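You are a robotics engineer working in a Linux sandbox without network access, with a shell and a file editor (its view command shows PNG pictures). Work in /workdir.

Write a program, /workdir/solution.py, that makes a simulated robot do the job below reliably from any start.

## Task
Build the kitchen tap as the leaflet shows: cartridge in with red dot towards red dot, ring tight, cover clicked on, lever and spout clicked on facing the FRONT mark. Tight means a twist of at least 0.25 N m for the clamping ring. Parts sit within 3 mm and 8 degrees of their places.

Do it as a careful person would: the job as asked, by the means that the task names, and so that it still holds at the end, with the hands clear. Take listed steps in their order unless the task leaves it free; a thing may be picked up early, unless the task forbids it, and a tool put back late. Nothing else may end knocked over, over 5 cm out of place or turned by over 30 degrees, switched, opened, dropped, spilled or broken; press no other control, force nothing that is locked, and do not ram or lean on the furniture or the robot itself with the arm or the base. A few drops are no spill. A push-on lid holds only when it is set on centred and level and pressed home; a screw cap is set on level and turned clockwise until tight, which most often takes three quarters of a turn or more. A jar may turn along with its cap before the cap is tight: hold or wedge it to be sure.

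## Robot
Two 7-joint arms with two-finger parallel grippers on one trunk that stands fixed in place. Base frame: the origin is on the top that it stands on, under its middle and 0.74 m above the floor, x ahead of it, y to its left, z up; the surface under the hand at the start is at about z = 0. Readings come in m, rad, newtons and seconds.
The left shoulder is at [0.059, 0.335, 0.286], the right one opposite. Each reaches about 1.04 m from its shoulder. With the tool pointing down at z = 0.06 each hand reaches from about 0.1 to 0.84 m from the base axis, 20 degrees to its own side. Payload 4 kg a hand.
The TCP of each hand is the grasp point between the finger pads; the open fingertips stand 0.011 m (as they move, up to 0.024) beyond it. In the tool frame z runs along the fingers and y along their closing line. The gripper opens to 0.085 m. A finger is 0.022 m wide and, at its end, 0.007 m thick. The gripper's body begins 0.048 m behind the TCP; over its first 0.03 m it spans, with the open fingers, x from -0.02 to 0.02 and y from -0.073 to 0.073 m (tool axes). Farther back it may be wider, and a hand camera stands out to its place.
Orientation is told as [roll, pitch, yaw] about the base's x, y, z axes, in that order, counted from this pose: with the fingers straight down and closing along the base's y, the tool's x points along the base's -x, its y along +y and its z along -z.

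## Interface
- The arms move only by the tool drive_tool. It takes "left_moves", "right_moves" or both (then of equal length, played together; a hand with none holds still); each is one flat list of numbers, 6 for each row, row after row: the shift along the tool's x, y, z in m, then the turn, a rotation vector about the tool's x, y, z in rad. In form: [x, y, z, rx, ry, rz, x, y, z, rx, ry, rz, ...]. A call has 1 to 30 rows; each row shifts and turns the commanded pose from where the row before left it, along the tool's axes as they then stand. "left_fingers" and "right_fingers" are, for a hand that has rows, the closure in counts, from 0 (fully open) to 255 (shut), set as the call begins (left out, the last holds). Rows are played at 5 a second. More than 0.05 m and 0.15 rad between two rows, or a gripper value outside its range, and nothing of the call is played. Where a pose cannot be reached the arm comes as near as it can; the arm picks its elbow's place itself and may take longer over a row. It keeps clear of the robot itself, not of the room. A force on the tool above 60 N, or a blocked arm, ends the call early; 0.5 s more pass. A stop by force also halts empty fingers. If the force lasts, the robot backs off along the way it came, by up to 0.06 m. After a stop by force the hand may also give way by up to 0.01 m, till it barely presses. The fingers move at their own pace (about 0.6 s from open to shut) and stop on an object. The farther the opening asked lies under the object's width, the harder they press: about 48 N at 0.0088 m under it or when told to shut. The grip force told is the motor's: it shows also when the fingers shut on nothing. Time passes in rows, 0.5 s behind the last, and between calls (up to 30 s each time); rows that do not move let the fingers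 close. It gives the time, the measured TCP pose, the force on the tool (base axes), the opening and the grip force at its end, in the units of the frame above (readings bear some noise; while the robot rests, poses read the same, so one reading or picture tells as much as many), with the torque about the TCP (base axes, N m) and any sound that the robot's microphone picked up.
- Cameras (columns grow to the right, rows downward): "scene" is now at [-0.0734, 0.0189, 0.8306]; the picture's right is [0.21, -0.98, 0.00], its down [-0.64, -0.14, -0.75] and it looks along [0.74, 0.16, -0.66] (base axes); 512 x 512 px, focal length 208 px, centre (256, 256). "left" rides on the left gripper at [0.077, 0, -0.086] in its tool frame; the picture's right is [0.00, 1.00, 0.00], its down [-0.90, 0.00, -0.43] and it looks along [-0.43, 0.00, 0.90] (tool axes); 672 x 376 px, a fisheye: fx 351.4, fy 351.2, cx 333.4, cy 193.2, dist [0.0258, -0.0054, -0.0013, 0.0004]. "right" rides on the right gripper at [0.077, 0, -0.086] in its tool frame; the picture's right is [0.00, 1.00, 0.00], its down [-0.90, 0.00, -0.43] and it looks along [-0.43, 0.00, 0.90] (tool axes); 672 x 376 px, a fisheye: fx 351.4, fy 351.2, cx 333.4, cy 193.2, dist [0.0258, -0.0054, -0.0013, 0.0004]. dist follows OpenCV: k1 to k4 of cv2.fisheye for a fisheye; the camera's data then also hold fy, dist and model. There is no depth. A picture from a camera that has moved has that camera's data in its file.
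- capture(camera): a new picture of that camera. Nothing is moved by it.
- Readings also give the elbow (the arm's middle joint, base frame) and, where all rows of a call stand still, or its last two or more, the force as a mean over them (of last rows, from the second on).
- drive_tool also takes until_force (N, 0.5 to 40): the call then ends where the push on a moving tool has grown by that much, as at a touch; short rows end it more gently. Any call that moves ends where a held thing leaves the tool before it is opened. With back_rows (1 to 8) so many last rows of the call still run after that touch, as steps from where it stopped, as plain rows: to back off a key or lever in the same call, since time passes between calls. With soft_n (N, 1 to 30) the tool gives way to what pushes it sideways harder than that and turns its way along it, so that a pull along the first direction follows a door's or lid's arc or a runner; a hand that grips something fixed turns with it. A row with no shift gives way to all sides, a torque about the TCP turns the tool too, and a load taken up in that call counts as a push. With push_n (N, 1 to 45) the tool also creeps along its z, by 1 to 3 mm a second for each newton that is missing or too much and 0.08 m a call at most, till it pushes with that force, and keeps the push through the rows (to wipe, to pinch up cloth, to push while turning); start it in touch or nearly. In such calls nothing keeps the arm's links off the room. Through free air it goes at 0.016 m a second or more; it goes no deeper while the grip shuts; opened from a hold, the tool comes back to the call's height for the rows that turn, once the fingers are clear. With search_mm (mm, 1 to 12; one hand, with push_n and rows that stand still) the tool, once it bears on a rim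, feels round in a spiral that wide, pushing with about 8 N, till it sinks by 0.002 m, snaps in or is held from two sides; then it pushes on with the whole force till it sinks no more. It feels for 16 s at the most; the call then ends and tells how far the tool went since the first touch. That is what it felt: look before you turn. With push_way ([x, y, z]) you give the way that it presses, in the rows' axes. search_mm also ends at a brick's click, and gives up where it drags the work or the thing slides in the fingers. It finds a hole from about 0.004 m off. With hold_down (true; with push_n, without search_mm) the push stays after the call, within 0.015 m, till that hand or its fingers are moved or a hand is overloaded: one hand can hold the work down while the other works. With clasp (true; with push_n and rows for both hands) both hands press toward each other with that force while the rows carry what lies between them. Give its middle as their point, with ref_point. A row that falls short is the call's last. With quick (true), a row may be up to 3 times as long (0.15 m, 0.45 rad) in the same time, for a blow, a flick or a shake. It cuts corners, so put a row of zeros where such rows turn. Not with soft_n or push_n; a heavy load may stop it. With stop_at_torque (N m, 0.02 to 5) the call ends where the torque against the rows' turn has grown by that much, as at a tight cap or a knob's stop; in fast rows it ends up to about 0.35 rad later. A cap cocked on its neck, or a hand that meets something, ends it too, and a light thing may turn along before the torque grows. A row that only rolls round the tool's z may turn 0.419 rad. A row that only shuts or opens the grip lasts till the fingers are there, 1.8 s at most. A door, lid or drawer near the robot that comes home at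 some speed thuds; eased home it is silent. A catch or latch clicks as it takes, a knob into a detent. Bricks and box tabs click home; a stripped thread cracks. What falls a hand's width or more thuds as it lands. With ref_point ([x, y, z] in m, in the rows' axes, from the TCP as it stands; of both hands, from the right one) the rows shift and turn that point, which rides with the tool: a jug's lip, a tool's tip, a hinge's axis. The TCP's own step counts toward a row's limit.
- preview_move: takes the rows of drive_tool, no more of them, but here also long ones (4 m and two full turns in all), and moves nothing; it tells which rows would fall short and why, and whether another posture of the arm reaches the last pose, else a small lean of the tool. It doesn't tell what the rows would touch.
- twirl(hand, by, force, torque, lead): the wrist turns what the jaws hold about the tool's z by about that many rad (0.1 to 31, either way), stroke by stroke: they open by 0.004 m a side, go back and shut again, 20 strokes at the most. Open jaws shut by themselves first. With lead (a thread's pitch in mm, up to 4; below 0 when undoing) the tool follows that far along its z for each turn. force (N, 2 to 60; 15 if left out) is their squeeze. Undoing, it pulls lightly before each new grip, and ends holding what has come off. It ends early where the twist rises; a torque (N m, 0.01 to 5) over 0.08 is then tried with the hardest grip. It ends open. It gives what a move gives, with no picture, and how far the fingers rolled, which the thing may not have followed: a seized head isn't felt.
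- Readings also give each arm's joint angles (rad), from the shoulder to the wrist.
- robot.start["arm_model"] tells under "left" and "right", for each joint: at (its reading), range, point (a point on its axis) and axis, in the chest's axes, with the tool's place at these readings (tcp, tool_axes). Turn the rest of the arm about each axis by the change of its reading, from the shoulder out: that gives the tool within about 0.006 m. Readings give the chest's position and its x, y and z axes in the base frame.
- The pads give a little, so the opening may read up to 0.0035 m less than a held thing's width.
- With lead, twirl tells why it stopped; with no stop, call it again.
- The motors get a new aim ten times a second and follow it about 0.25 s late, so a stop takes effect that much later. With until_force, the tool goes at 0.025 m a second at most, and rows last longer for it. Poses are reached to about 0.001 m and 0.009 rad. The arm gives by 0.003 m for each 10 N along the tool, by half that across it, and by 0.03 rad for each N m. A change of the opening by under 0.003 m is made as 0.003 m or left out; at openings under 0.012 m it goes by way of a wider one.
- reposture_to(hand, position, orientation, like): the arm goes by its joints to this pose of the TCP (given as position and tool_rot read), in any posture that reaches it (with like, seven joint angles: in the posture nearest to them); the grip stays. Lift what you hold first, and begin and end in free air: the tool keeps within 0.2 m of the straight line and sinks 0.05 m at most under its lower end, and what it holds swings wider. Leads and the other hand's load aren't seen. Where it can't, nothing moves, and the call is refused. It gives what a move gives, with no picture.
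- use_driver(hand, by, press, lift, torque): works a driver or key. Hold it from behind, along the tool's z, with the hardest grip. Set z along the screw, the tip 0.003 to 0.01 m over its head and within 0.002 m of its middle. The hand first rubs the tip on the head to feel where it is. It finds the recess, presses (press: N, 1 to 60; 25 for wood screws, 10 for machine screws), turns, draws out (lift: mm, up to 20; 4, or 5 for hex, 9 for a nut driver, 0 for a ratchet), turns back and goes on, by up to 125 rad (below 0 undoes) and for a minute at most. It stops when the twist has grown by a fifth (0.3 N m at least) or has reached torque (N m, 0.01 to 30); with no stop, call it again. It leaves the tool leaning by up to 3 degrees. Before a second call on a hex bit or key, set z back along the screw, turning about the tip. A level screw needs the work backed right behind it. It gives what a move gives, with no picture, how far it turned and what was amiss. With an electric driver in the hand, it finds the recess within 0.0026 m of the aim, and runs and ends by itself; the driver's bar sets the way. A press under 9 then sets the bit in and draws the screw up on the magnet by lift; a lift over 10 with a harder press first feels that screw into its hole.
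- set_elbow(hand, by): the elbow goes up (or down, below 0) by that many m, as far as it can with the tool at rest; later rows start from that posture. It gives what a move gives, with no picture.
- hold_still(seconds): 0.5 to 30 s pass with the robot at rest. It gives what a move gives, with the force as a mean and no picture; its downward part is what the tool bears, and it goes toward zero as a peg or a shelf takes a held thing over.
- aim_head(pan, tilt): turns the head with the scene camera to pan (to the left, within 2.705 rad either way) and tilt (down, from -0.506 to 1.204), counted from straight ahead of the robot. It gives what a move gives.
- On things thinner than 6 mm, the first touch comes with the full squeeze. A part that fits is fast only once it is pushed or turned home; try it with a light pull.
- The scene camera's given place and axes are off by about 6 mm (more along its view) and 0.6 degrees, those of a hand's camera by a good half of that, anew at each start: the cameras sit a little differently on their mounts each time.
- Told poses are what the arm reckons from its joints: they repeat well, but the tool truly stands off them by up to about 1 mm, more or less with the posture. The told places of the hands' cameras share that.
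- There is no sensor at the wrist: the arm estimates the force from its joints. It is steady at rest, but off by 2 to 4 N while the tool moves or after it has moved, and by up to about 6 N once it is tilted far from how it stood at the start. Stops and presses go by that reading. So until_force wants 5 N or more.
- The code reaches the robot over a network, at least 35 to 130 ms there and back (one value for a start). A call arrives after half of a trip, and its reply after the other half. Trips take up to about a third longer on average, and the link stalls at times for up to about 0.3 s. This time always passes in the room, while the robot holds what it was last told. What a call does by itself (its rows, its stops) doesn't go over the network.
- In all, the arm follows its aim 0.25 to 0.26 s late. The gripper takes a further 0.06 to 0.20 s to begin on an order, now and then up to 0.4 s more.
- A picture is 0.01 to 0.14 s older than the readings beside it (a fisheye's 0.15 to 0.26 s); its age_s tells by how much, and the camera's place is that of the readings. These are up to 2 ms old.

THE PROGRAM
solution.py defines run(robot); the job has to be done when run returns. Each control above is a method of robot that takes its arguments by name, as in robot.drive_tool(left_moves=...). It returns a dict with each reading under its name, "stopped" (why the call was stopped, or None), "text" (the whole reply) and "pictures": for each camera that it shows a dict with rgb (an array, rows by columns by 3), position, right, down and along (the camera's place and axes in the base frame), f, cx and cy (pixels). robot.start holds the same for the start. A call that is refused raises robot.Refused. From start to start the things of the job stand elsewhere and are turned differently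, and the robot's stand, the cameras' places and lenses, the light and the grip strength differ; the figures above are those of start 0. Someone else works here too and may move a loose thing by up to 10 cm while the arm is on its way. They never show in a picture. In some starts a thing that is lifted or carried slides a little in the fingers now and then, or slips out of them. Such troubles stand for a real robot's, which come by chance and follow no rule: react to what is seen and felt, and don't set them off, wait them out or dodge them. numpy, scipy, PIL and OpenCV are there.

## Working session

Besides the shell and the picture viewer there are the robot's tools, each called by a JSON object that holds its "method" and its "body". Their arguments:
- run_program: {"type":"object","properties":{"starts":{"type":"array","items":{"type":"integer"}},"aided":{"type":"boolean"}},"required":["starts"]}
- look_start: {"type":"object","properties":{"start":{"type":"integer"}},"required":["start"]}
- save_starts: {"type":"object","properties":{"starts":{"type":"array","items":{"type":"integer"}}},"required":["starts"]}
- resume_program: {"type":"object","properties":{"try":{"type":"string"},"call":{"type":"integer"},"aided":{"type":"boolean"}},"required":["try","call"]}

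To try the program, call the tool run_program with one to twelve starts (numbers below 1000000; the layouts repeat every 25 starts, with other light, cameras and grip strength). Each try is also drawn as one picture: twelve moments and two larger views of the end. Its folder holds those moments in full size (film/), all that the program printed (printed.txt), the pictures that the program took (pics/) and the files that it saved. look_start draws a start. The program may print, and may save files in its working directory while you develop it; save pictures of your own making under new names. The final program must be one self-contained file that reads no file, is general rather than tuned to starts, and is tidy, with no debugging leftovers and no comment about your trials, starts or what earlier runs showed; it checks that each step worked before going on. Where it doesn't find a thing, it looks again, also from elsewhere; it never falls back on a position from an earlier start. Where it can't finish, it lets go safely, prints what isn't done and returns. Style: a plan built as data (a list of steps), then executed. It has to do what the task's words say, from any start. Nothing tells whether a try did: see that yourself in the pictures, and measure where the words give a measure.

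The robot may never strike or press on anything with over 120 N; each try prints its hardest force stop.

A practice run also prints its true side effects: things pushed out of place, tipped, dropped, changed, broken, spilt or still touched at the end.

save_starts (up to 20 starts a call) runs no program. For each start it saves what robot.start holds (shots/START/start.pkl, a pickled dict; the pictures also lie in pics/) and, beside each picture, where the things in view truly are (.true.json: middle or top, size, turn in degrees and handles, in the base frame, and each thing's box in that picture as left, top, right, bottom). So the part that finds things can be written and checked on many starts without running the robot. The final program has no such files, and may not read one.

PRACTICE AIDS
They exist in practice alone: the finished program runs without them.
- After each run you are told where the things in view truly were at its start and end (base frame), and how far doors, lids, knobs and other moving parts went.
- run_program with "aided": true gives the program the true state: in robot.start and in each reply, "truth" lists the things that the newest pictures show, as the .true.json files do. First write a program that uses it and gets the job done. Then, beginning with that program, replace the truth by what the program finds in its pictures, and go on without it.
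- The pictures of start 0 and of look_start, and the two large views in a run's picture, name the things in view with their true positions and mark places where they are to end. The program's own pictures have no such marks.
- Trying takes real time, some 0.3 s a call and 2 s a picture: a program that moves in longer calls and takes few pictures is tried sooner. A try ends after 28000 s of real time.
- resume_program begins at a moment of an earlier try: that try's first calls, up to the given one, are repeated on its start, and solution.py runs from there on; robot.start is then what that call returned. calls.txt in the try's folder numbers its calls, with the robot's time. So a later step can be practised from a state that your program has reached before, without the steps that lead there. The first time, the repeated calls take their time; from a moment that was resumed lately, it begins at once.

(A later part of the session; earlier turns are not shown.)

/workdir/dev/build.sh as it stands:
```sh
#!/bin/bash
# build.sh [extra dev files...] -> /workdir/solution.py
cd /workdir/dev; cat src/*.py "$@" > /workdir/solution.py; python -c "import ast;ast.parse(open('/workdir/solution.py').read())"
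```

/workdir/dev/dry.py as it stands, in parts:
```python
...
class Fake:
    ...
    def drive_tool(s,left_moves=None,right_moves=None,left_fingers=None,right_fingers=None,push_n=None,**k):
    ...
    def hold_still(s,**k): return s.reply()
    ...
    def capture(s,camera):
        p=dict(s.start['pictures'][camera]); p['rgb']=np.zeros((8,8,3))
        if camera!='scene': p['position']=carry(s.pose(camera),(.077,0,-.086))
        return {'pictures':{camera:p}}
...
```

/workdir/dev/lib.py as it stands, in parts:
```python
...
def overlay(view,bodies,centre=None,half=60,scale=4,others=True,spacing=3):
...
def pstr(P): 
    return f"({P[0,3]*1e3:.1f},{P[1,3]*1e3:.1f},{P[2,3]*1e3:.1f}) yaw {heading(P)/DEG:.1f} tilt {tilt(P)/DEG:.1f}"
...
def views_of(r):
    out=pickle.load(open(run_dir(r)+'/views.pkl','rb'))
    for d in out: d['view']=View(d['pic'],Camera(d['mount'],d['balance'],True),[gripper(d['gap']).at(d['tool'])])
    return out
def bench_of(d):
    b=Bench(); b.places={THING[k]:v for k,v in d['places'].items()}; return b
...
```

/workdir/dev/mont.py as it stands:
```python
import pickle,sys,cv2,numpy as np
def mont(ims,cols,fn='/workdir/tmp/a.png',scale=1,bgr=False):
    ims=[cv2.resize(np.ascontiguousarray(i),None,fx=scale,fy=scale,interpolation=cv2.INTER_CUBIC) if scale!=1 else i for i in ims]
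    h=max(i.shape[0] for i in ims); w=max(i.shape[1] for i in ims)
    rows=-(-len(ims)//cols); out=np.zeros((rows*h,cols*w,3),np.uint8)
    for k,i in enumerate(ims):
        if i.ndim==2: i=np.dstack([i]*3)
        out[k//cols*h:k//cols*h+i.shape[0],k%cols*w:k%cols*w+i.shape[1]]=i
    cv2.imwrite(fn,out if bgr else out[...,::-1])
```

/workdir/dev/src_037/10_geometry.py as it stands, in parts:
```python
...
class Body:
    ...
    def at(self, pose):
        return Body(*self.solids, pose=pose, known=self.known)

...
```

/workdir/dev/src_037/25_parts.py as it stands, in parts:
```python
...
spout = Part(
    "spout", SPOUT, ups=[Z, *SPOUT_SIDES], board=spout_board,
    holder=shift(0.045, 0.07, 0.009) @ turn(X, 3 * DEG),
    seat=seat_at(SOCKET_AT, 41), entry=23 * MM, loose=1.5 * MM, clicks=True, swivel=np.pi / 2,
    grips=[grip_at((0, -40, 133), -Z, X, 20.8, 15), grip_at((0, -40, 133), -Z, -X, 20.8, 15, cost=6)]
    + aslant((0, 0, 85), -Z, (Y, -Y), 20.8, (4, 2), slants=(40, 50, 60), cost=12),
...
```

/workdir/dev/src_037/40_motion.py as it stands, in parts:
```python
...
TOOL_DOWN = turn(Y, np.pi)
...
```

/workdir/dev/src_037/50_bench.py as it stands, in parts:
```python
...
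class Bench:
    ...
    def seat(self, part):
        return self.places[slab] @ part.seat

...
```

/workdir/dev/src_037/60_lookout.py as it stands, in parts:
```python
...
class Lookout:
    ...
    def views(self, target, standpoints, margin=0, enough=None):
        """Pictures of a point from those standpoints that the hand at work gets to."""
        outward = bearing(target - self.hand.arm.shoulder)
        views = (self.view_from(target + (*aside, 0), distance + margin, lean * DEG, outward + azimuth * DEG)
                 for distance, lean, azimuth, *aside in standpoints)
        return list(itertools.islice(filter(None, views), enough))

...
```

```bash
cd /workdir; for p in cartridge ring cover spout; do echo == $p; cat tmp/dry_$p.txt | cut -c1-150; done
```

```text
== cartridge
0 0 OK  117c 5s car:r0 car:r0 cartridge up[0. 0. 1.] (624.3,-290.1,14.0) yaw -138.6 tilt 0.0 
     Setback: the cartridge slipped out of the fingers x1
1 0 OK  132c 6s car:r0 car:r33 car:l0 cartridge up[1. 0. 0.] (242.9,-278.1,26.5) yaw -49.8 tilt 90.0 
     Setback: the cartridge slipped out of the fingers x1
2 0 OK  132c 6s car:r0 car:r60 car:l0 cartridge up[1. 0. 0.] (257.8,-313.2,26.5) yaw -157.9 tilt 90.0 
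     Setback: the cartridge slipped out of the fingers x1
3 0 OK  109c 5s car:r0 car:r0 cartridge up[0. 0. 1.] (279.2,-203.8,14.0) yaw 29.3 tilt 0.0 
     Setback: the cartridge slipped out of the fingers x1
4 0 OK  110c 5s car:r0 car:l0 cartridge up[0. 0. 1.] (229.6,-191.5,14.0) yaw 17.6 tilt 0.0 
     Setback: the cartridge slipped out of the fingers x1
5 0 OK  129c 6s car:r0 car:r33 car:r0 cartridge up[1. 0. 0.] (204.4,-260.8,17.5) yaw 159.1 tilt 90.0 
     Setback: the cartridge slipped out of the fingers x1
6 0 OK  111c 5s car:r28 car:l0 cartridge up[0. 0. 1.] (204.9,-162.3,14.0) yaw -13.8 tilt 0.0 
     Setback: the cartridge slipped out of the fingers x1
7 0 OK  153c 7s car:r0 car:r15 car:r30 car:r0 cartridge up[1. 0. 0.] (334.8,-182.7,26.5) yaw 31.6 tilt 90.0 
     Setback: the cartridge slipped out of the fingers x1
8 0 OK  107c 5s car:r0 car:r0 cartridge up[0. 0. 1.] (292.8,-289.8,14.0) yaw 103.2 tilt 0.0 
     Setback: the cartridge slipped out of the fingers x1
9 0 FAIL 2014c 244s car:r0 car:r15 noway noway noway noway noway noway car:r15 noway noway noway noway noway noway car:r15 noway noway noway noway now
     Setback: the cartridge slipped out of the fingers x1 
     Setback: the cartridge will not stand upright x9 
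     NOT done: cartridge in, red dot towards red dot
10 0 OK  137c 7s car:l0 car:l30 car:r0 cartridge up[1. 0. 0.] (191.8,-112.3,26.5) yaw 89.4 tilt 90.0 
     Setback: the cartridge slipped out of the fingers x1
11 0 OK  106c 5s car:r0 car:r0 cartridge up[0. 0. 1.] (285.6,-287.9,14.0) yaw -133.8 tilt 0.0 
     Setback: the cartridge slipped out of the fingers x1
12 0 OK  110c 5s car:r0 car:r0 cartridge up[0. 0. 1.] (317.8,-256.6,14.0) yaw 80.9 tilt 0.0 
     Setback: the cartridge slipped out of the fingers x1
13 0 OK  130c 5s car:r0 car:r45 car:r0 cartridge up[1. 0. 0.] (280.8,-270.3,26.5) yaw 177.6 tilt 90.0 
     Setback: the cartridge slipped out of the fingers x1
14 0 OK  108c 5s car:r0 car:r0 cartridge up[0. 0. 1.] (296.2,-261.8,14.0) yaw 75.9 tilt 0.0 
     Setback: the cartridge slipped out of the fingers x1
15 0 OK  131c 5s car:r0 car:r45 car:r0 cartridge up[1. 0. 0.] (264.7,-165.1,26.5) yaw 110.7 tilt 90.0 
     Setback: the cartridge slipped out of the fingers x1
16 0 OK  108c 5s car:r0 car:r0 cartridge up[0. 0. 1.] (459.5,-334.4,14.0) yaw 34.6 tilt 0.0 
     Setback: the cartridge slipped out of the fingers x1
17 0 OK  107c 4s car:r0 car:r0 cartridge up[0. 0. 1.] (260.7,-164.8,14.0) yaw -81.0 tilt 0.0 
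     Setback: the cartridge slipped out of the fingers x1
18 0 OK  133c 6s car:r0 car:r45 car:l0 cartridge up[1. 0. 0.] (250.6,-304.0,17.5) yaw 123.2 tilt 90.0 
     Setback: the cartridge slipped out of the fingers x1
19 0 OK  106c 5s car:r0 car:r0 cartridge up[0. 0. 1.] (254.1,-204.6,14.0) yaw -38.7 tilt 0.0 
     Setback: the cartridge slipped out of the fingers x1
20 0 OK  137c 6s car:r0 car:r30 car:r0 cartridge up[1. 0. 0.] (499.8,-332.9,26.5) yaw -164.5 tilt 90.0 
     Setback: the cartridge slipped out of the fingers x1
21 0 OK  131c 6s car:r0 car:r45 car:l0 cartridge up[1. 0. 0.] (280.2,-282.0,26.5) yaw 130.5 tilt 90.0 
     Setback: the cartridge slipped out of the fingers x1
22 0 OK  133c 6s car:r0 car:r45 car:r0 cartridge up[1. 0. 0.] (364.5,-232.4,26.5) yaw 87.2 tilt 90.0 
     Setback: the cartridge slipped out of the fingers x1
23 0 OK  133c 6s car:r45 car:r45 car:l0 cartridge up[1. 0. 0.] (205.0,-264.5,26.5) yaw -161.3 tilt 90.0 
     Setback: the cartridge slipped out of the fingers x1
24 0 OK  138c 7s car:r0 noway noway car:l30 car:r0 cartridge up[1. 0. 0.] (372.5,-259.7,26.5) yaw 0.7 tilt 90.0 
     Setback: the cartridge slipped out of the fingers x1
== ring
== cover
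== spoutcat: tmp/dry_cover.txt: No such file or directory
cat: tmp/dry_spout.txt: No such file or directory
```

```bash
cd /workdir; ls runs/037_start306 runs/037_start306/film | head -40; sed -n '546,556p;582,600p' runs/037_start306/calls.txt | cut -c1-330; grep -l "pop" runs/*/log.txt; grep -h "heard" runs/*/log.txt | sed 's/.*heard/heard/' | sort | uniq -c
```

```text
runs/037_start306:
calls.txt
film
film.png
log.txt
pics
printed.txt
solution.py
views.pkl

runs/037_start306/film:
00_0s.png
01_42s.png
02_68s.png
03_125s.png
04_224s.png
05_287s.png
06_420s.png
07_519s.png
08_724s.png
09_1009s.png
10_1125s.png
11_1271s.png
546 1140.5 s hold_still
547 1140.7 s capture
548 1141.5 s drive_tool
549 1143.5 s drive_tool
550 1145.5 s drive_tool
551 1148.2 s drive_tool
552 1149.2 s drive_tool
553 1150.8 s drive_tool
554 1152.2 s drive_tool
555 1155.0 s reposture_to
556 1156.3 s hold_still
582 1223.1 s capture
583 1224.0 s drive_tool
584 1226.0 s drive_tool
585 1228.0 s drive_tool
586 1230.0 s drive_tool
587 1232.1 s drive_tool
588 1234.1 s drive_tool
589 1236.1 s drive_tool
590 1238.1 s drive_tool
591 1240.7 s drive_tool
592 1242.2 s drive_tool
593 1243.8 s drive_tool
594 1245.0 s drive_tool
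595 1247.8 s reposture_to
596 1249.1 s hold_still
597 1249.2 s capture
598 1255.7 s reposture_to
599 1257.0 s hold_still
600 1257.1 s capture
runs/037_start306/log.txt
      1 heard: pop']
     94 heard: snap']
     17 heard: thud']
      1 heard: thud, thud']
```

View /workdir/runs/037_start306/film.png

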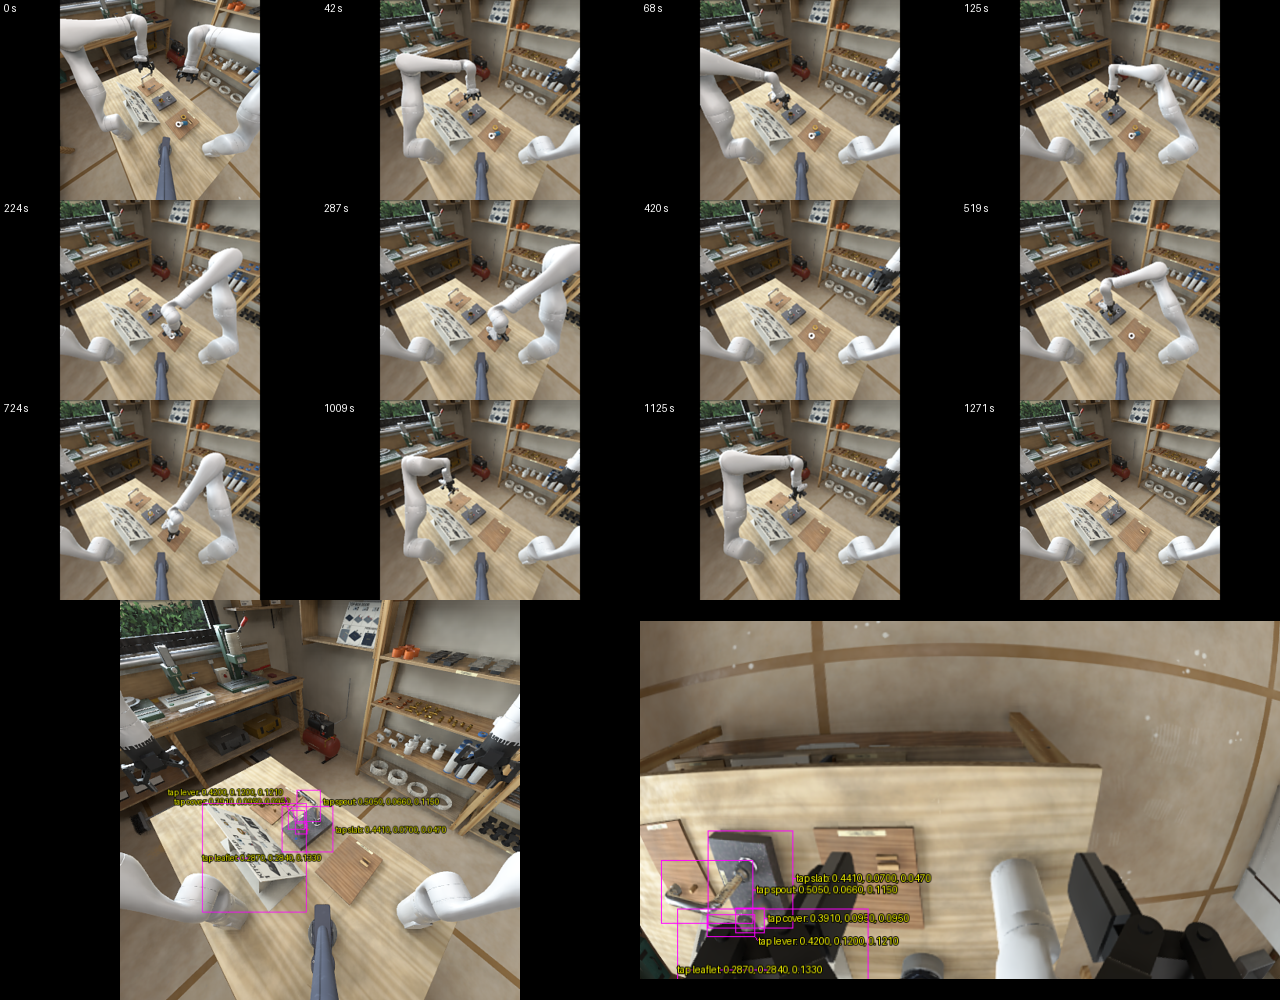

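```bash
cd /workdir; sed -n 30,80p dev/lib.py; cat > tmp/v.py <<'E'
exec(open('/workdir/dev/lib.py').read())
V=pickle.load(open('/workdir/runs/037_start306/views.pkl','rb'))
for v in V[-14:]: print(v['call'],v['by'],v['side'],pstr(v['tool']@TOOL_DOWN),round(v['gap'],4), 'slab',pstr(v['places']['slab']))
E
python tmp/v.py
```

```text
    return V,P
NAMES={'cartridge':'tap cartridge','clamping ring':'clamping ring','cover':'tap cover','lever':'tap lever','spout':'tap spout','slab':'tap slab'}
THING={t.name:t for t in PARTS+[slab,leaflet]+BOARDS}
def run_dir(r): return sorted(glob.glob(f'/workdir/runs/{r}*'))[0]
def views_of(r):
    out=pickle.load(open(run_dir(r)+'/views.pkl','rb'))
    for d in out: d['view']=View(d['pic'],Camera(d['mount'],d['balance'],True),[gripper(d['gap']).at(d['tool'])])
    return out
def bench_of(d):
    b=Bench(); b.places={THING[k]:v for k,v in d['places'].items()}; return b
def w6(P): v=twist(P); return '['+' '.join(f'{x:5.1f}' for x in np.r_[v[:3]/MM,v[3:]/DEG])+']'
def tagged(r):
    out={}; tag='stock'
    for d in pickle.load(open(run_dir(r)+'/views.pkl','rb')):
        if 'tag' in d: tag=d['tag']; continue
        d['view']=View(d['pic'],Camera(d['mount'],d['balance'],True),[gripper(d['gap']).at(d['tool'])]); out.setdefault(tag,[]).append(d)
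    return out
def scored(sight,view,body,centre=None,half=110,scale=3):
    centre=body.middle if centre is None else centre
    im=np.asarray(view.picture['rgb']); u=view.project(np.asarray(centre,float)); x0=int(np.clip(u[0]-half,0,im.shape[1]-2*half)); y0=int(np.clip(u[1]-half,0,im.shape[0]-2*half))
    out=cv2.resize(np.ascontiguousarray(im[y0:y0+2*half,x0:x0+2*half]),None,fx=scale,fy=scale,interpolation=cv2.INTER_CUBIC)
    L=sight.outline(view,body)
    if len(L):
        _,o,c=view.trace(L,2); s=c*np.exp(-(o/1.1)**2)
        for p,v in zip(view.project(L[:,:3]),s): cv2.circle(out,(int(((p[0]-x0+.5)*scale-.5)*16),int(((p[1]-y0+.5)*scale-.5)*16)),20,(0,255,0) if v>.35 else (0,0,255),-1,cv2.LINE_AA,4)
    return out
509 g/aim left (490.8,52.5,211.6) yaw 43.3 tilt 1.1 0.0207 slab (440.9,69.8,0.7) yaw 133.1 tilt 0.2
522 g/insert left (490.7,52.1,185.0) yaw 43.3 tilt 1.2 0.0207 slab (441.0,69.8,1.0) yaw 133.1 tilt 0.2
528 <genexpr>/view_from left (468.7,-12.4,279.3) yaw 75.2 tilt 15.6 0.085 slab (441.0,69.8,1.0) yaw 133.1 tilt 0.2
531 <genexpr>/view_from left (532.7,78.5,279.1) yaw -144.6 tilt 15.4 0.085 slab (441.0,69.8,1.0) yaw 133.1 tilt 0.2
535 g/take left (463.4,25.6,232.3) yaw 42.9 tilt 1.8 0.0452 slab (441.2,69.7,0.8) yaw 133.1 tilt 0.2
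547 g/take left (461.1,23.6,142.9) yaw 43.4 tilt 2.2 0.0207 slab (441.2,69.7,0.8) yaw 133.1 tilt 0.2
557 <genexpr>/view_from left (468.1,-12.9,277.4) yaw 75.6 tilt 15.4 0.085 slab (441.2,69.7,0.8) yaw 133.1 tilt 0.2
560 <genexpr>/view_from left (532.5,77.9,277.3) yaw -144.6 tilt 15.6 0.085 slab (441.2,69.7,0.8) yaw 133.1 tilt 0.2
563 <genexpr>/view_from left (468.4,-9.5,275.4) yaw 75.8 tilt 15.4 0.085 slab (441.3,69.5,1.0) yaw 133.1 tilt 0.2
566 <genexpr>/view_from left (532.7,81.3,275.0) yaw -144.4 tilt 15.2 0.085 slab (441.3,69.5,1.0) yaw 133.1 tilt 0.2
570 g/take left (458.1,20.3,230.4) yaw 42.5 tilt 1.2 0.0452 slab (441.2,69.6,1.2) yaw 133.1 tilt 0.2
582 g/take left (459.3,22.0,140.5) yaw 42.8 tilt 1.2 0.0207 slab (441.2,69.6,1.2) yaw 133.1 tilt 0.2
597 <genexpr>/view_from left (467.1,-13.1,269.9) yaw 75.4 tilt 15.5 0.085 slab (441.2,69.6,1.2) yaw 133.1 tilt 0.2
600 <genexpr>/view_from left (531.7,77.6,269.7) yaw -144.8 tilt 15.4 0.085 slab (441.2,69.6,1.2) yaw 133.1 tilt 0.2
```

```bash
cd /workdir; cat dev/mont.py; cat > tmp/v.py <<'E'
exec(open('/workdir/dev/lib.py').read())
V={d['call']:d for d in views_of('037_start306')}
ims=[]
for c in (557,560,563,566,582,597):
    d=V[c]; b=bench_of(d); ims.append(overlay(d['view'],[spout.shape.at(b.seat(spout))],scale=1)[...,::1])
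mont(ims,2)
E
python tmp/v.py
```

```text
import pickle,sys,cv2,numpy as np
def mont(ims,cols,fn='/workdir/tmp/a.png',scale=1,bgr=False):
    ims=[cv2.resize(np.ascontiguousarray(i),None,fx=scale,fy=scale,interpolation=cv2.INTER_CUBIC) if scale!=1 else i for i in ims]
    h=max(i.shape[0] for i in ims); w=max(i.shape[1] for i in ims)
    rows=-(-len(ims)//cols); out=np.zeros((rows*h,cols*w,3),np.uint8)
    for k,i in enumerate(ims):
        if i.ndim==2: i=np.dstack([i]*3)
        out[k//cols*h:k//cols*h+i.shape[0],k%cols*w:k%cols*w+i.shape[1]]=i
    cv2.imwrite(fn,out if bgr else out[...,::-1])
```

View /workdir/tmp/a.png

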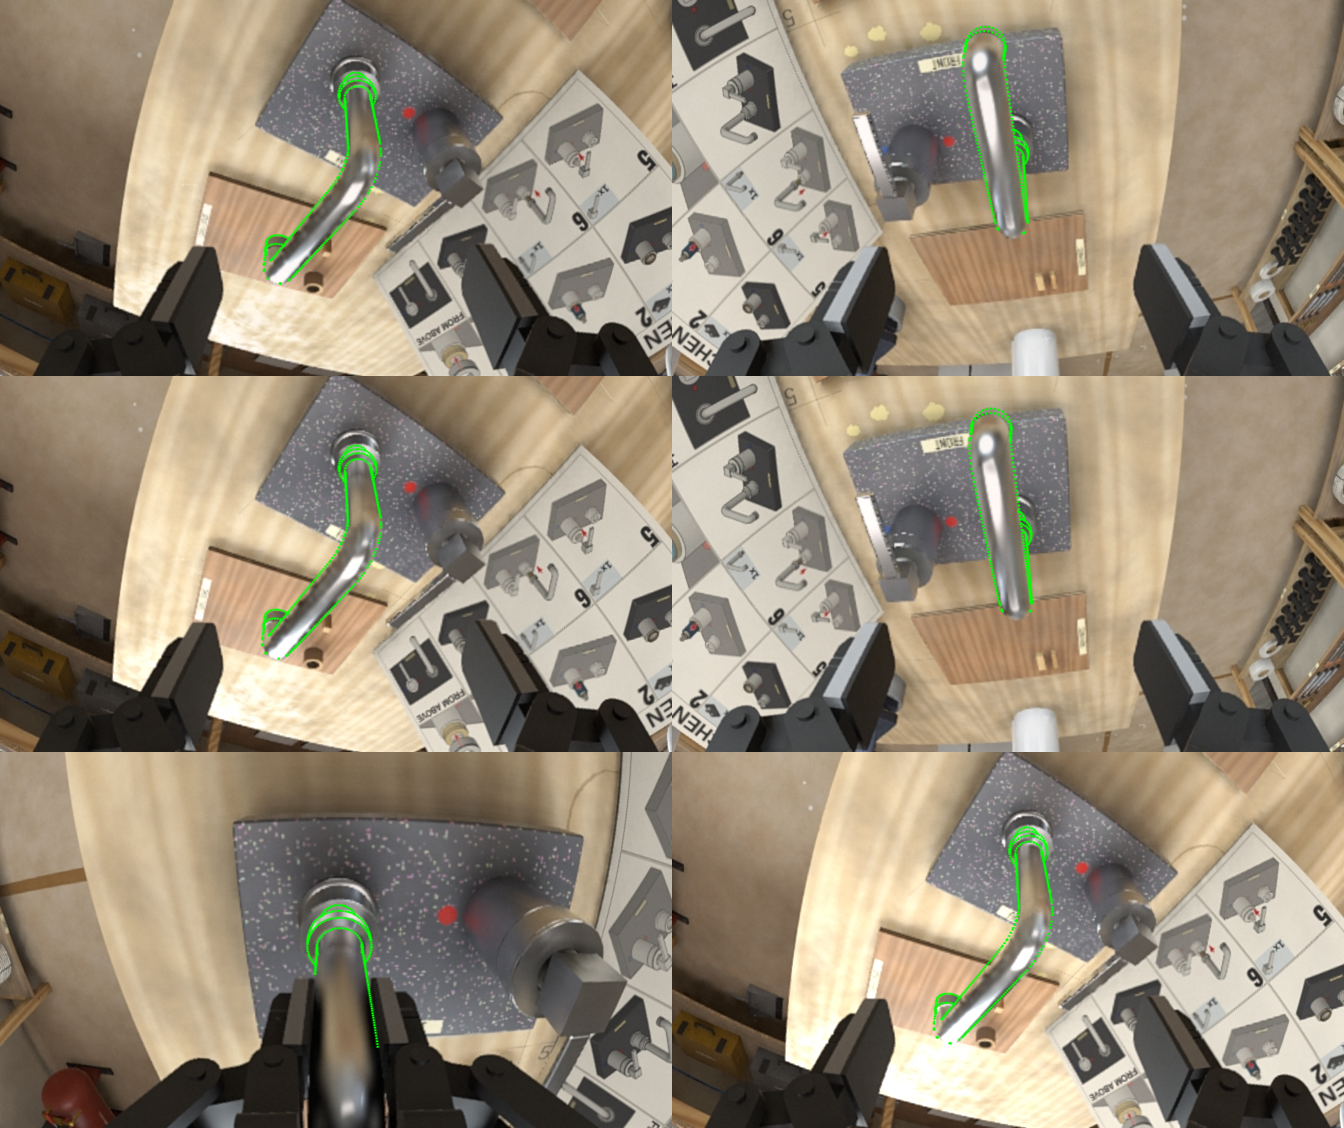

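```bash
cd /workdir; cat dev/mkresume.py; cat > tmp/x1.py <<'E'

def run(robot):
    r=robot.start
    def show(tag,r): print(tag,r['left_position'],r['left_ft_force'],r['left_ft_torque'],r['left_finger_gap'],r['left_finger_force'],r.get('stopped'),[l for l in r.get('text','').splitlines() if 'heard' in l])
    show('start',r)
    r=robot.drive_tool(left_moves=[0.]*6,left_fingers=int(round(255*(1-.0328/.085)))); show('open',r)
    r=robot.hold_still(seconds=1); show('still',r)
    robot.capture(camera='left')
    for k in range(14):
        r=robot.drive_tool(left_moves=[0,0,-.002,0,0,0]); r2=robot.hold_still(seconds=.6); show(f'up{k}',r); show('   ',r2)
        if k in(2,5): robot.capture(camera='left')
E
cp tmp/x1.py solution.py
```

```text
# mkresume.py run call first_step [extra.py]: builds solution.py that carries on from a logged state
exec(open('/workdir/dev/lib.py').read())
import base64,os
r,call,k=sys.argv[1],int(sys.argv[2]),int(sys.argv[3])
V=[d for d in pickle.load(open(run_dir(r)+'/views.pkl','rb')) if d['call']<=call]
A=pickle.load(open(run_dir(r)+'/views.pkl','rb'))
cams={d['side']:(d['mount'].tolist(),d['balance'].tolist()) for d in A}
nxt=[d for d in A if d['call']>call][:1] or V[-1:]
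places={**{k:v.tolist() for k,v in V[-1]['places'].items()}}
am=pickle.load(open('/workdir/shots/0/start.pkl','rb'))['arm_model']
st=dict(cams=cams,places=places,side=V[-1]['side'],am=json.loads(json.dumps(am,default=lambda a:np.asarray(a).tolist())),k=k)
open('/workdir/dev/_resume.py','w').write(f'''
_S={st!r}
def _stock(self):
    T={{t.name:t for t in PARTS+[slab,leaflet]+BOARDS}}
    self.bench.places={{T[k]:np.array(v) for k,v in _S['places'].items()}}
    for p in PARTS[:_S['k']]: self.bench.fitted.append(p); self.bench.places[p]=self.bench.seat(p)
    for h in self.hands:
        h.camera.mount=np.array(_S['cams'][h.side][0]); h.camera.balance=np.float32(_S['cams'][h.side][1]); h.camera.calibrated=True
        if h.side==_S['side']: self.hand=h
Fitter.take_stock=_stock
del PLAN[:_S['k']]
del PLAN[{int(os.environ.get("STEPS",5))}:]
_run2=run
class _R:
    def __init__(s,robot):
        s.robot=robot; r=robot.hold_still(seconds=.5)
        s.start=dict(r,arm_model=_S['am'],pictures={{c:robot.capture(camera=c)['pictures'][c] for c in('left','right')}})
    def __getattr__(s,n): return getattr(s.robot,n)
def run(robot): _run2(_R(robot))
''')
os.system('/workdir/dev/build.sh log.py _resume.py '+' '.join(sys.argv[4:]))
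```

{"method": "resume_program", "body": {"try": "037_start306", "call": 591}}

```text
start 306: the program ran to its end; ended at 1272 s after 33 calls; force stops 0; side effects: mixtap spout is still touched; picture: runs/038_start306/film.png
truly, at the start (base frame, m): tap slab middle [0.441, 0.07, 0.047], turned 133.0 degrees; tap cartridge middle [0.224, -0.129, 0.035], turned -4.0 degrees; clamping ring middle [0.29, -0.131, 0.016], turned -164.0 degrees; tap cover middle [0.213, -0.09, 0.018], turned 47.0 degrees; tap lever middle [0.581, 0.231, 0.029], turned 52.0 degrees; tap spout middle [0.646, 0.295, 0.08], turned 52.0 degrees; tap leaflet middle [0.287, 0.284, 0.133], turned 45.0 degrees; spout parts board middle [0.622, 0.257, 0.018], turned 52.0 degrees; valve parts board middle [0.246, -0.123, 0.009], turned 47.0 degrees
truly, at the end (base frame, m): tap slab middle [0.441, 0.07, 0.047], turned 133.0 degrees; tap cartridge middle [0.391, 0.095, 0.088], turned 130.0 degrees; tap cover middle [0.391, 0.095, 0.095], turned 29.0 degrees; tap lever middle [0.42, 0.12, 0.121], turned 130.0 degrees; tap spout middle [0.504, 0.064, 0.116], turned 133.0 degrees; valve parts board middle [0.246, -0.123, 0.009], turned 47.0 degrees; tap leaflet middle [0.287, 0.284, 0.133], turned 45.0 degrees; spout parts board middle [0.621, 0.256, 0.018], turned 52.0 degrees
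] 0.0333 0.1 None []
still [0.4586, 0.0222, 0.1334] [1.5, -0.7, -0.3] [0.14, 0.11, 0.16] 0.0333 0.1 None []
up0 [0.4554, 0.0264, 0.1336] [4.3, -5.7, -0.3] [0.46, 0.06, 0.0] 0.0336 1.5 None []
    [0.4553, 0.0265, 0.1336] [4.4, -5.7, 0.2] [0.48, 0.07, 0.0] 0.0336 1.9 None []
up1 [0.4551, 0.0266, 0.1338] [4.5, -6.7, -3.0] [0.57, 0.19, 0.03] 0.0336 1.7 None []
    [0.4551, 0.0266, 0.1338] [4.6, -6.7, -3.0] [0.58, 0.2, 0.04] 0.0336 2.9 None []
up2 [0.4549, 0.0268, 0.1359] [4.7, -5.8, -3.0] [0.42, 0.16, 0.0] 0.0336 2.2 None []
    [0.4548, 0.0269, 0.1362] [4.4, -5.5, -2.8] [0.33, 0.07, 0.04] 0.0336 2.0 None []
up3 [0.4548, 0.0271, 0.1376] [3.4, -4.9, -3.4] [0.13, -0.1, 0.07] 0.0336 1.7 None []
    [0.4547, 0.027, 0.1379] [3.2, -3.5, -2.9] [0.13, -0.09, 0.08] 0.0336 2.0 None []
up4 [0.4548, 0.0267, 0.1401] [3.0, -4.2, -2.7] [0.2, -0.15, 0.09] 0.0336 1.5 None []
    [0.4547, 0.0267, 0.1403] [2.8, -4.2, -2.7] [0.19, -0.16, 0.08] 0.0336 1.5 None []
up5 [0.4548, 0.027, 0.141] [3.4, -5.8, -3.8] [0.15, -0.13, 0.08] 0.0336 2.3 None []
    [0.4549, 0.0267, 0.1427] [2.4, -3.7, -1.8] [0.09, -0.03, 0.08] 0.0336 1.7 None []
up6 [0.455, 0.0266, 0.1437] [1.9, -2.3, -2.4] [0.0, -0.13, 0.14] 0.0336 1.2 None []
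    [0.455, 0.0266, 0.1439] [1.9, -2.3, -2.3] [0.01, -0.11, 0.14] 0.0336 1.6 None []
up7 [0.455, 0.0267, 0.1457] [2.9, -2.5, -2.5] [0.01, 0.0, 0.16] 0.0336 1.6 None []
    [0.455, 0.0267, 0.1459] [2.6, -2.4, -2.5] [0.01, 0.0, 0.16] 0.0336 1.7 None []
up8 [0.4549, 0.0267, 0.1477] [2.5, -3.0, -2.9] [0.05, -0.12, 0.14] 0.0336 2.1 None []
    [0.4549, 0.0268, 0.1479] [2.3, -2.8, -2.7] [0.04, -0.1, 0.13] 0.0336 1.7 None []
up9 [0.4549, 0.0265, 0.1498] [2.3, -2.4, -2.0] [-0.07, -0.16, 0.06] 0.0336 1.4 None []
    [0.4548, 0.0265, 0.1501] [2.2, -2.3, -2.0] [-0.07, -0.16, 0.06] 0.0336 1.3 None []
up10 [0.4549, 0.0265, 0.1515] [2.4, -3.0, -3.2] [0.04, -0.21, 0.05] 0.0336 1.8 None []
    [0.4549, 0.0265, 0.1519] [2.2, -2.8, -3.0] [0.06, -0.19, 0.05] 0.0336 2.1 None []
up11 [0.4549, 0.0265, 0.1539] [1.9, -3.0, -2.3] [-0.01, -0.24, 0.16] 0.0336 1.9 None []
    [0.4549, 0.0265, 0.1541] [2.0, -2.7, -2.3] [-0.05, -0.21, 0.17] 0.0336 1.6 None []
up12 [0.4549, 0.0267, 0.1558] [1.9, -2.2, -2.0] [-0.05, -0.21, 0.16] 0.0336 1.8 None []
    [0.4548, 0.0267, 0.1561] [1.7, -2.1, -1.9] [-0.05, -0.2, 0.15] 0.0336 1.4 None []
up13 [0.4549, 0.0265, 0.1573] [2.1, -2.6, -1.5] [-0.06, -0.22, 0.17] 0.0336 1.6 None []
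    [0.4549, 0.0265, 0.1574] [2.1, -2.5, -1.6] [-0.07, -0.2, 0.17] 0.0336 2.0 None []
```

```bash
cd /workdir; cat > tmp/x1.py <<'E'

def run(robot):
    r=robot.start
    def show(tag,r): print(tag,r['left_position'],r['left_ft_force'],r['left_finger_gap'],r.get('stopped') or '',*[l for l in r.get('text','').splitlines() if 'heard' in l])
    show('start',r)
    r=robot.drive_tool(left_moves=[0.]*60,push_n=1,push_way=[0,0,1.],soft_n=2); show('ease',r)
    r=robot.drive_tool(left_moves=[0.]*6,left_fingers=int(round(255*(1-.045/.085)))); show('open',r)
    r=robot.hold_still(seconds=1); show('still',r)
    for k in range(4):
        r=robot.drive_tool(left_moves=[0,0,-.002,0,0,0]); show(f'up{k}',r)
    r=robot.drive_tool(left_moves=[0,0,-.02,0,0,0]*3); show(f'up',r)
E
cp tmp/x1.py solution.py
```

```text
(no output)
```

{"method": "resume_program", "body": {"try": "037_start306", "call": 590}}

```text
start 306: the program ran to its end; ended at 1248 s after 8 calls; force stops 0; side effects: none; picture: runs/039_start306/film.png
truly, at the start (base frame, m): tap slab middle [0.441, 0.07, 0.047], turned 133.0 degrees; tap cartridge middle [0.224, -0.129, 0.035], turned -4.0 degrees; clamping ring middle [0.29, -0.131, 0.016], turned -164.0 degrees; tap cover middle [0.213, -0.09, 0.018], turned 47.0 degrees; tap lever middle [0.581, 0.231, 0.029], turned 52.0 degrees; tap spout middle [0.646, 0.295, 0.08], turned 52.0 degrees; tap leaflet middle [0.287, 0.284, 0.133], turned 45.0 degrees; spout parts board middle [0.622, 0.257, 0.018], turned 52.0 degrees; valve parts board middle [0.246, -0.123, 0.009], turned 47.0 degrees
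truly, at the end (base frame, m): tap slab middle [0.441, 0.07, 0.047], turned 133.0 degrees; tap cartridge middle [0.391, 0.095, 0.088], turned 130.0 degrees; clamping ring middle [0.391, 0.095, 0.093], turned 174.0 degrees; tap cover middle [0.391, 0.095, 0.095], turned 29.0 degrees; tap lever middle [0.421, 0.12, 0.121], turned 130.0 degrees; tap spout middle [0.505, 0.064, 0.116], turned 133.0 degrees; valve parts board middle [0.246, -0.123, 0.009], turned 47.0 degrees; tap leaflet middle [0.287, 0.284, 0.133], turned 45.0 degrees; spout parts board middle [0.621, 0.256, 0.018], turned 52.0 degrees
start [0.4593, 0.0225, 0.1333] [-0.9, -3.4, 45.8] 0.0207 
ease [0.4592, 0.0224, 0.1333] [2.0, -3.5, 0.9] 0.0207 
open [0.4592, 0.0224, 0.1332] [0.6, -1.5, 0.0] 0.0452 
still [0.4593, 0.0224, 0.1333] [0.6, -1.6, -0.1] 0.0452 
up0 [0.4583, 0.0231, 0.1343] [1.2, -1.4, -0.6] 0.0452 
up1 [0.4582, 0.0235, 0.1363] [1.2, -1.0, -1.0] 0.0452 
up2 [0.4583, 0.0232, 0.1383] [0.8, -1.4, -0.6] 0.0452 
up3 [0.4585, 0.0234, 0.1404] [0.5, -0.4, -1.5] 0.0452 
up [0.4581, 0.0233, 0.2006] [0.4, 0.0, -1.4] 0.0452
```

```bash
cd /workdir; for p in ring cover spout; do echo == $p; cat tmp/dry_$p.txt | grep -v "slipped out" | cut -c1-170; done
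```

```text
== ring
0 0 OK  164c 1720s cla:r0 SHOVE44/0 SHOVE44/0 cla:r47 cla:l60 clamping ring up[-0. -0. -1.] (590.2,-195.4,22.8) yaw 0.0 tilt 180.0 
1 0 OK  176c 885s cla:r0 SHOVE44/0 cla:r47 cla:r30 cla:r0 clamping ring up[-0. -0. -1.] (382.8,-161.9,22.8) yaw 0.0 tilt 180.0 
2 0 OK  111c 6s cla:r0 cla:r0 clamping ring up[0. 0. 1.] (319.8,-181.8,8.8) yaw -161.7 tilt 0.0 
3 0 OK  111c 6s cla:r0 cla:r0 clamping ring up[0. 0. 1.] (372.0,-156.0,8.8) yaw -60.9 tilt 0.0 
4 0 OK  111c 6s cla:r0 cla:r0 clamping ring up[0. 0. 1.] (360.5,-220.7,8.8) yaw 153.8 tilt 0.0 
== cover
== spoutcat: tmp/dry_cover.txt: No such file or directory
cat: tmp/dry_spout.txt: No such file or directory
```

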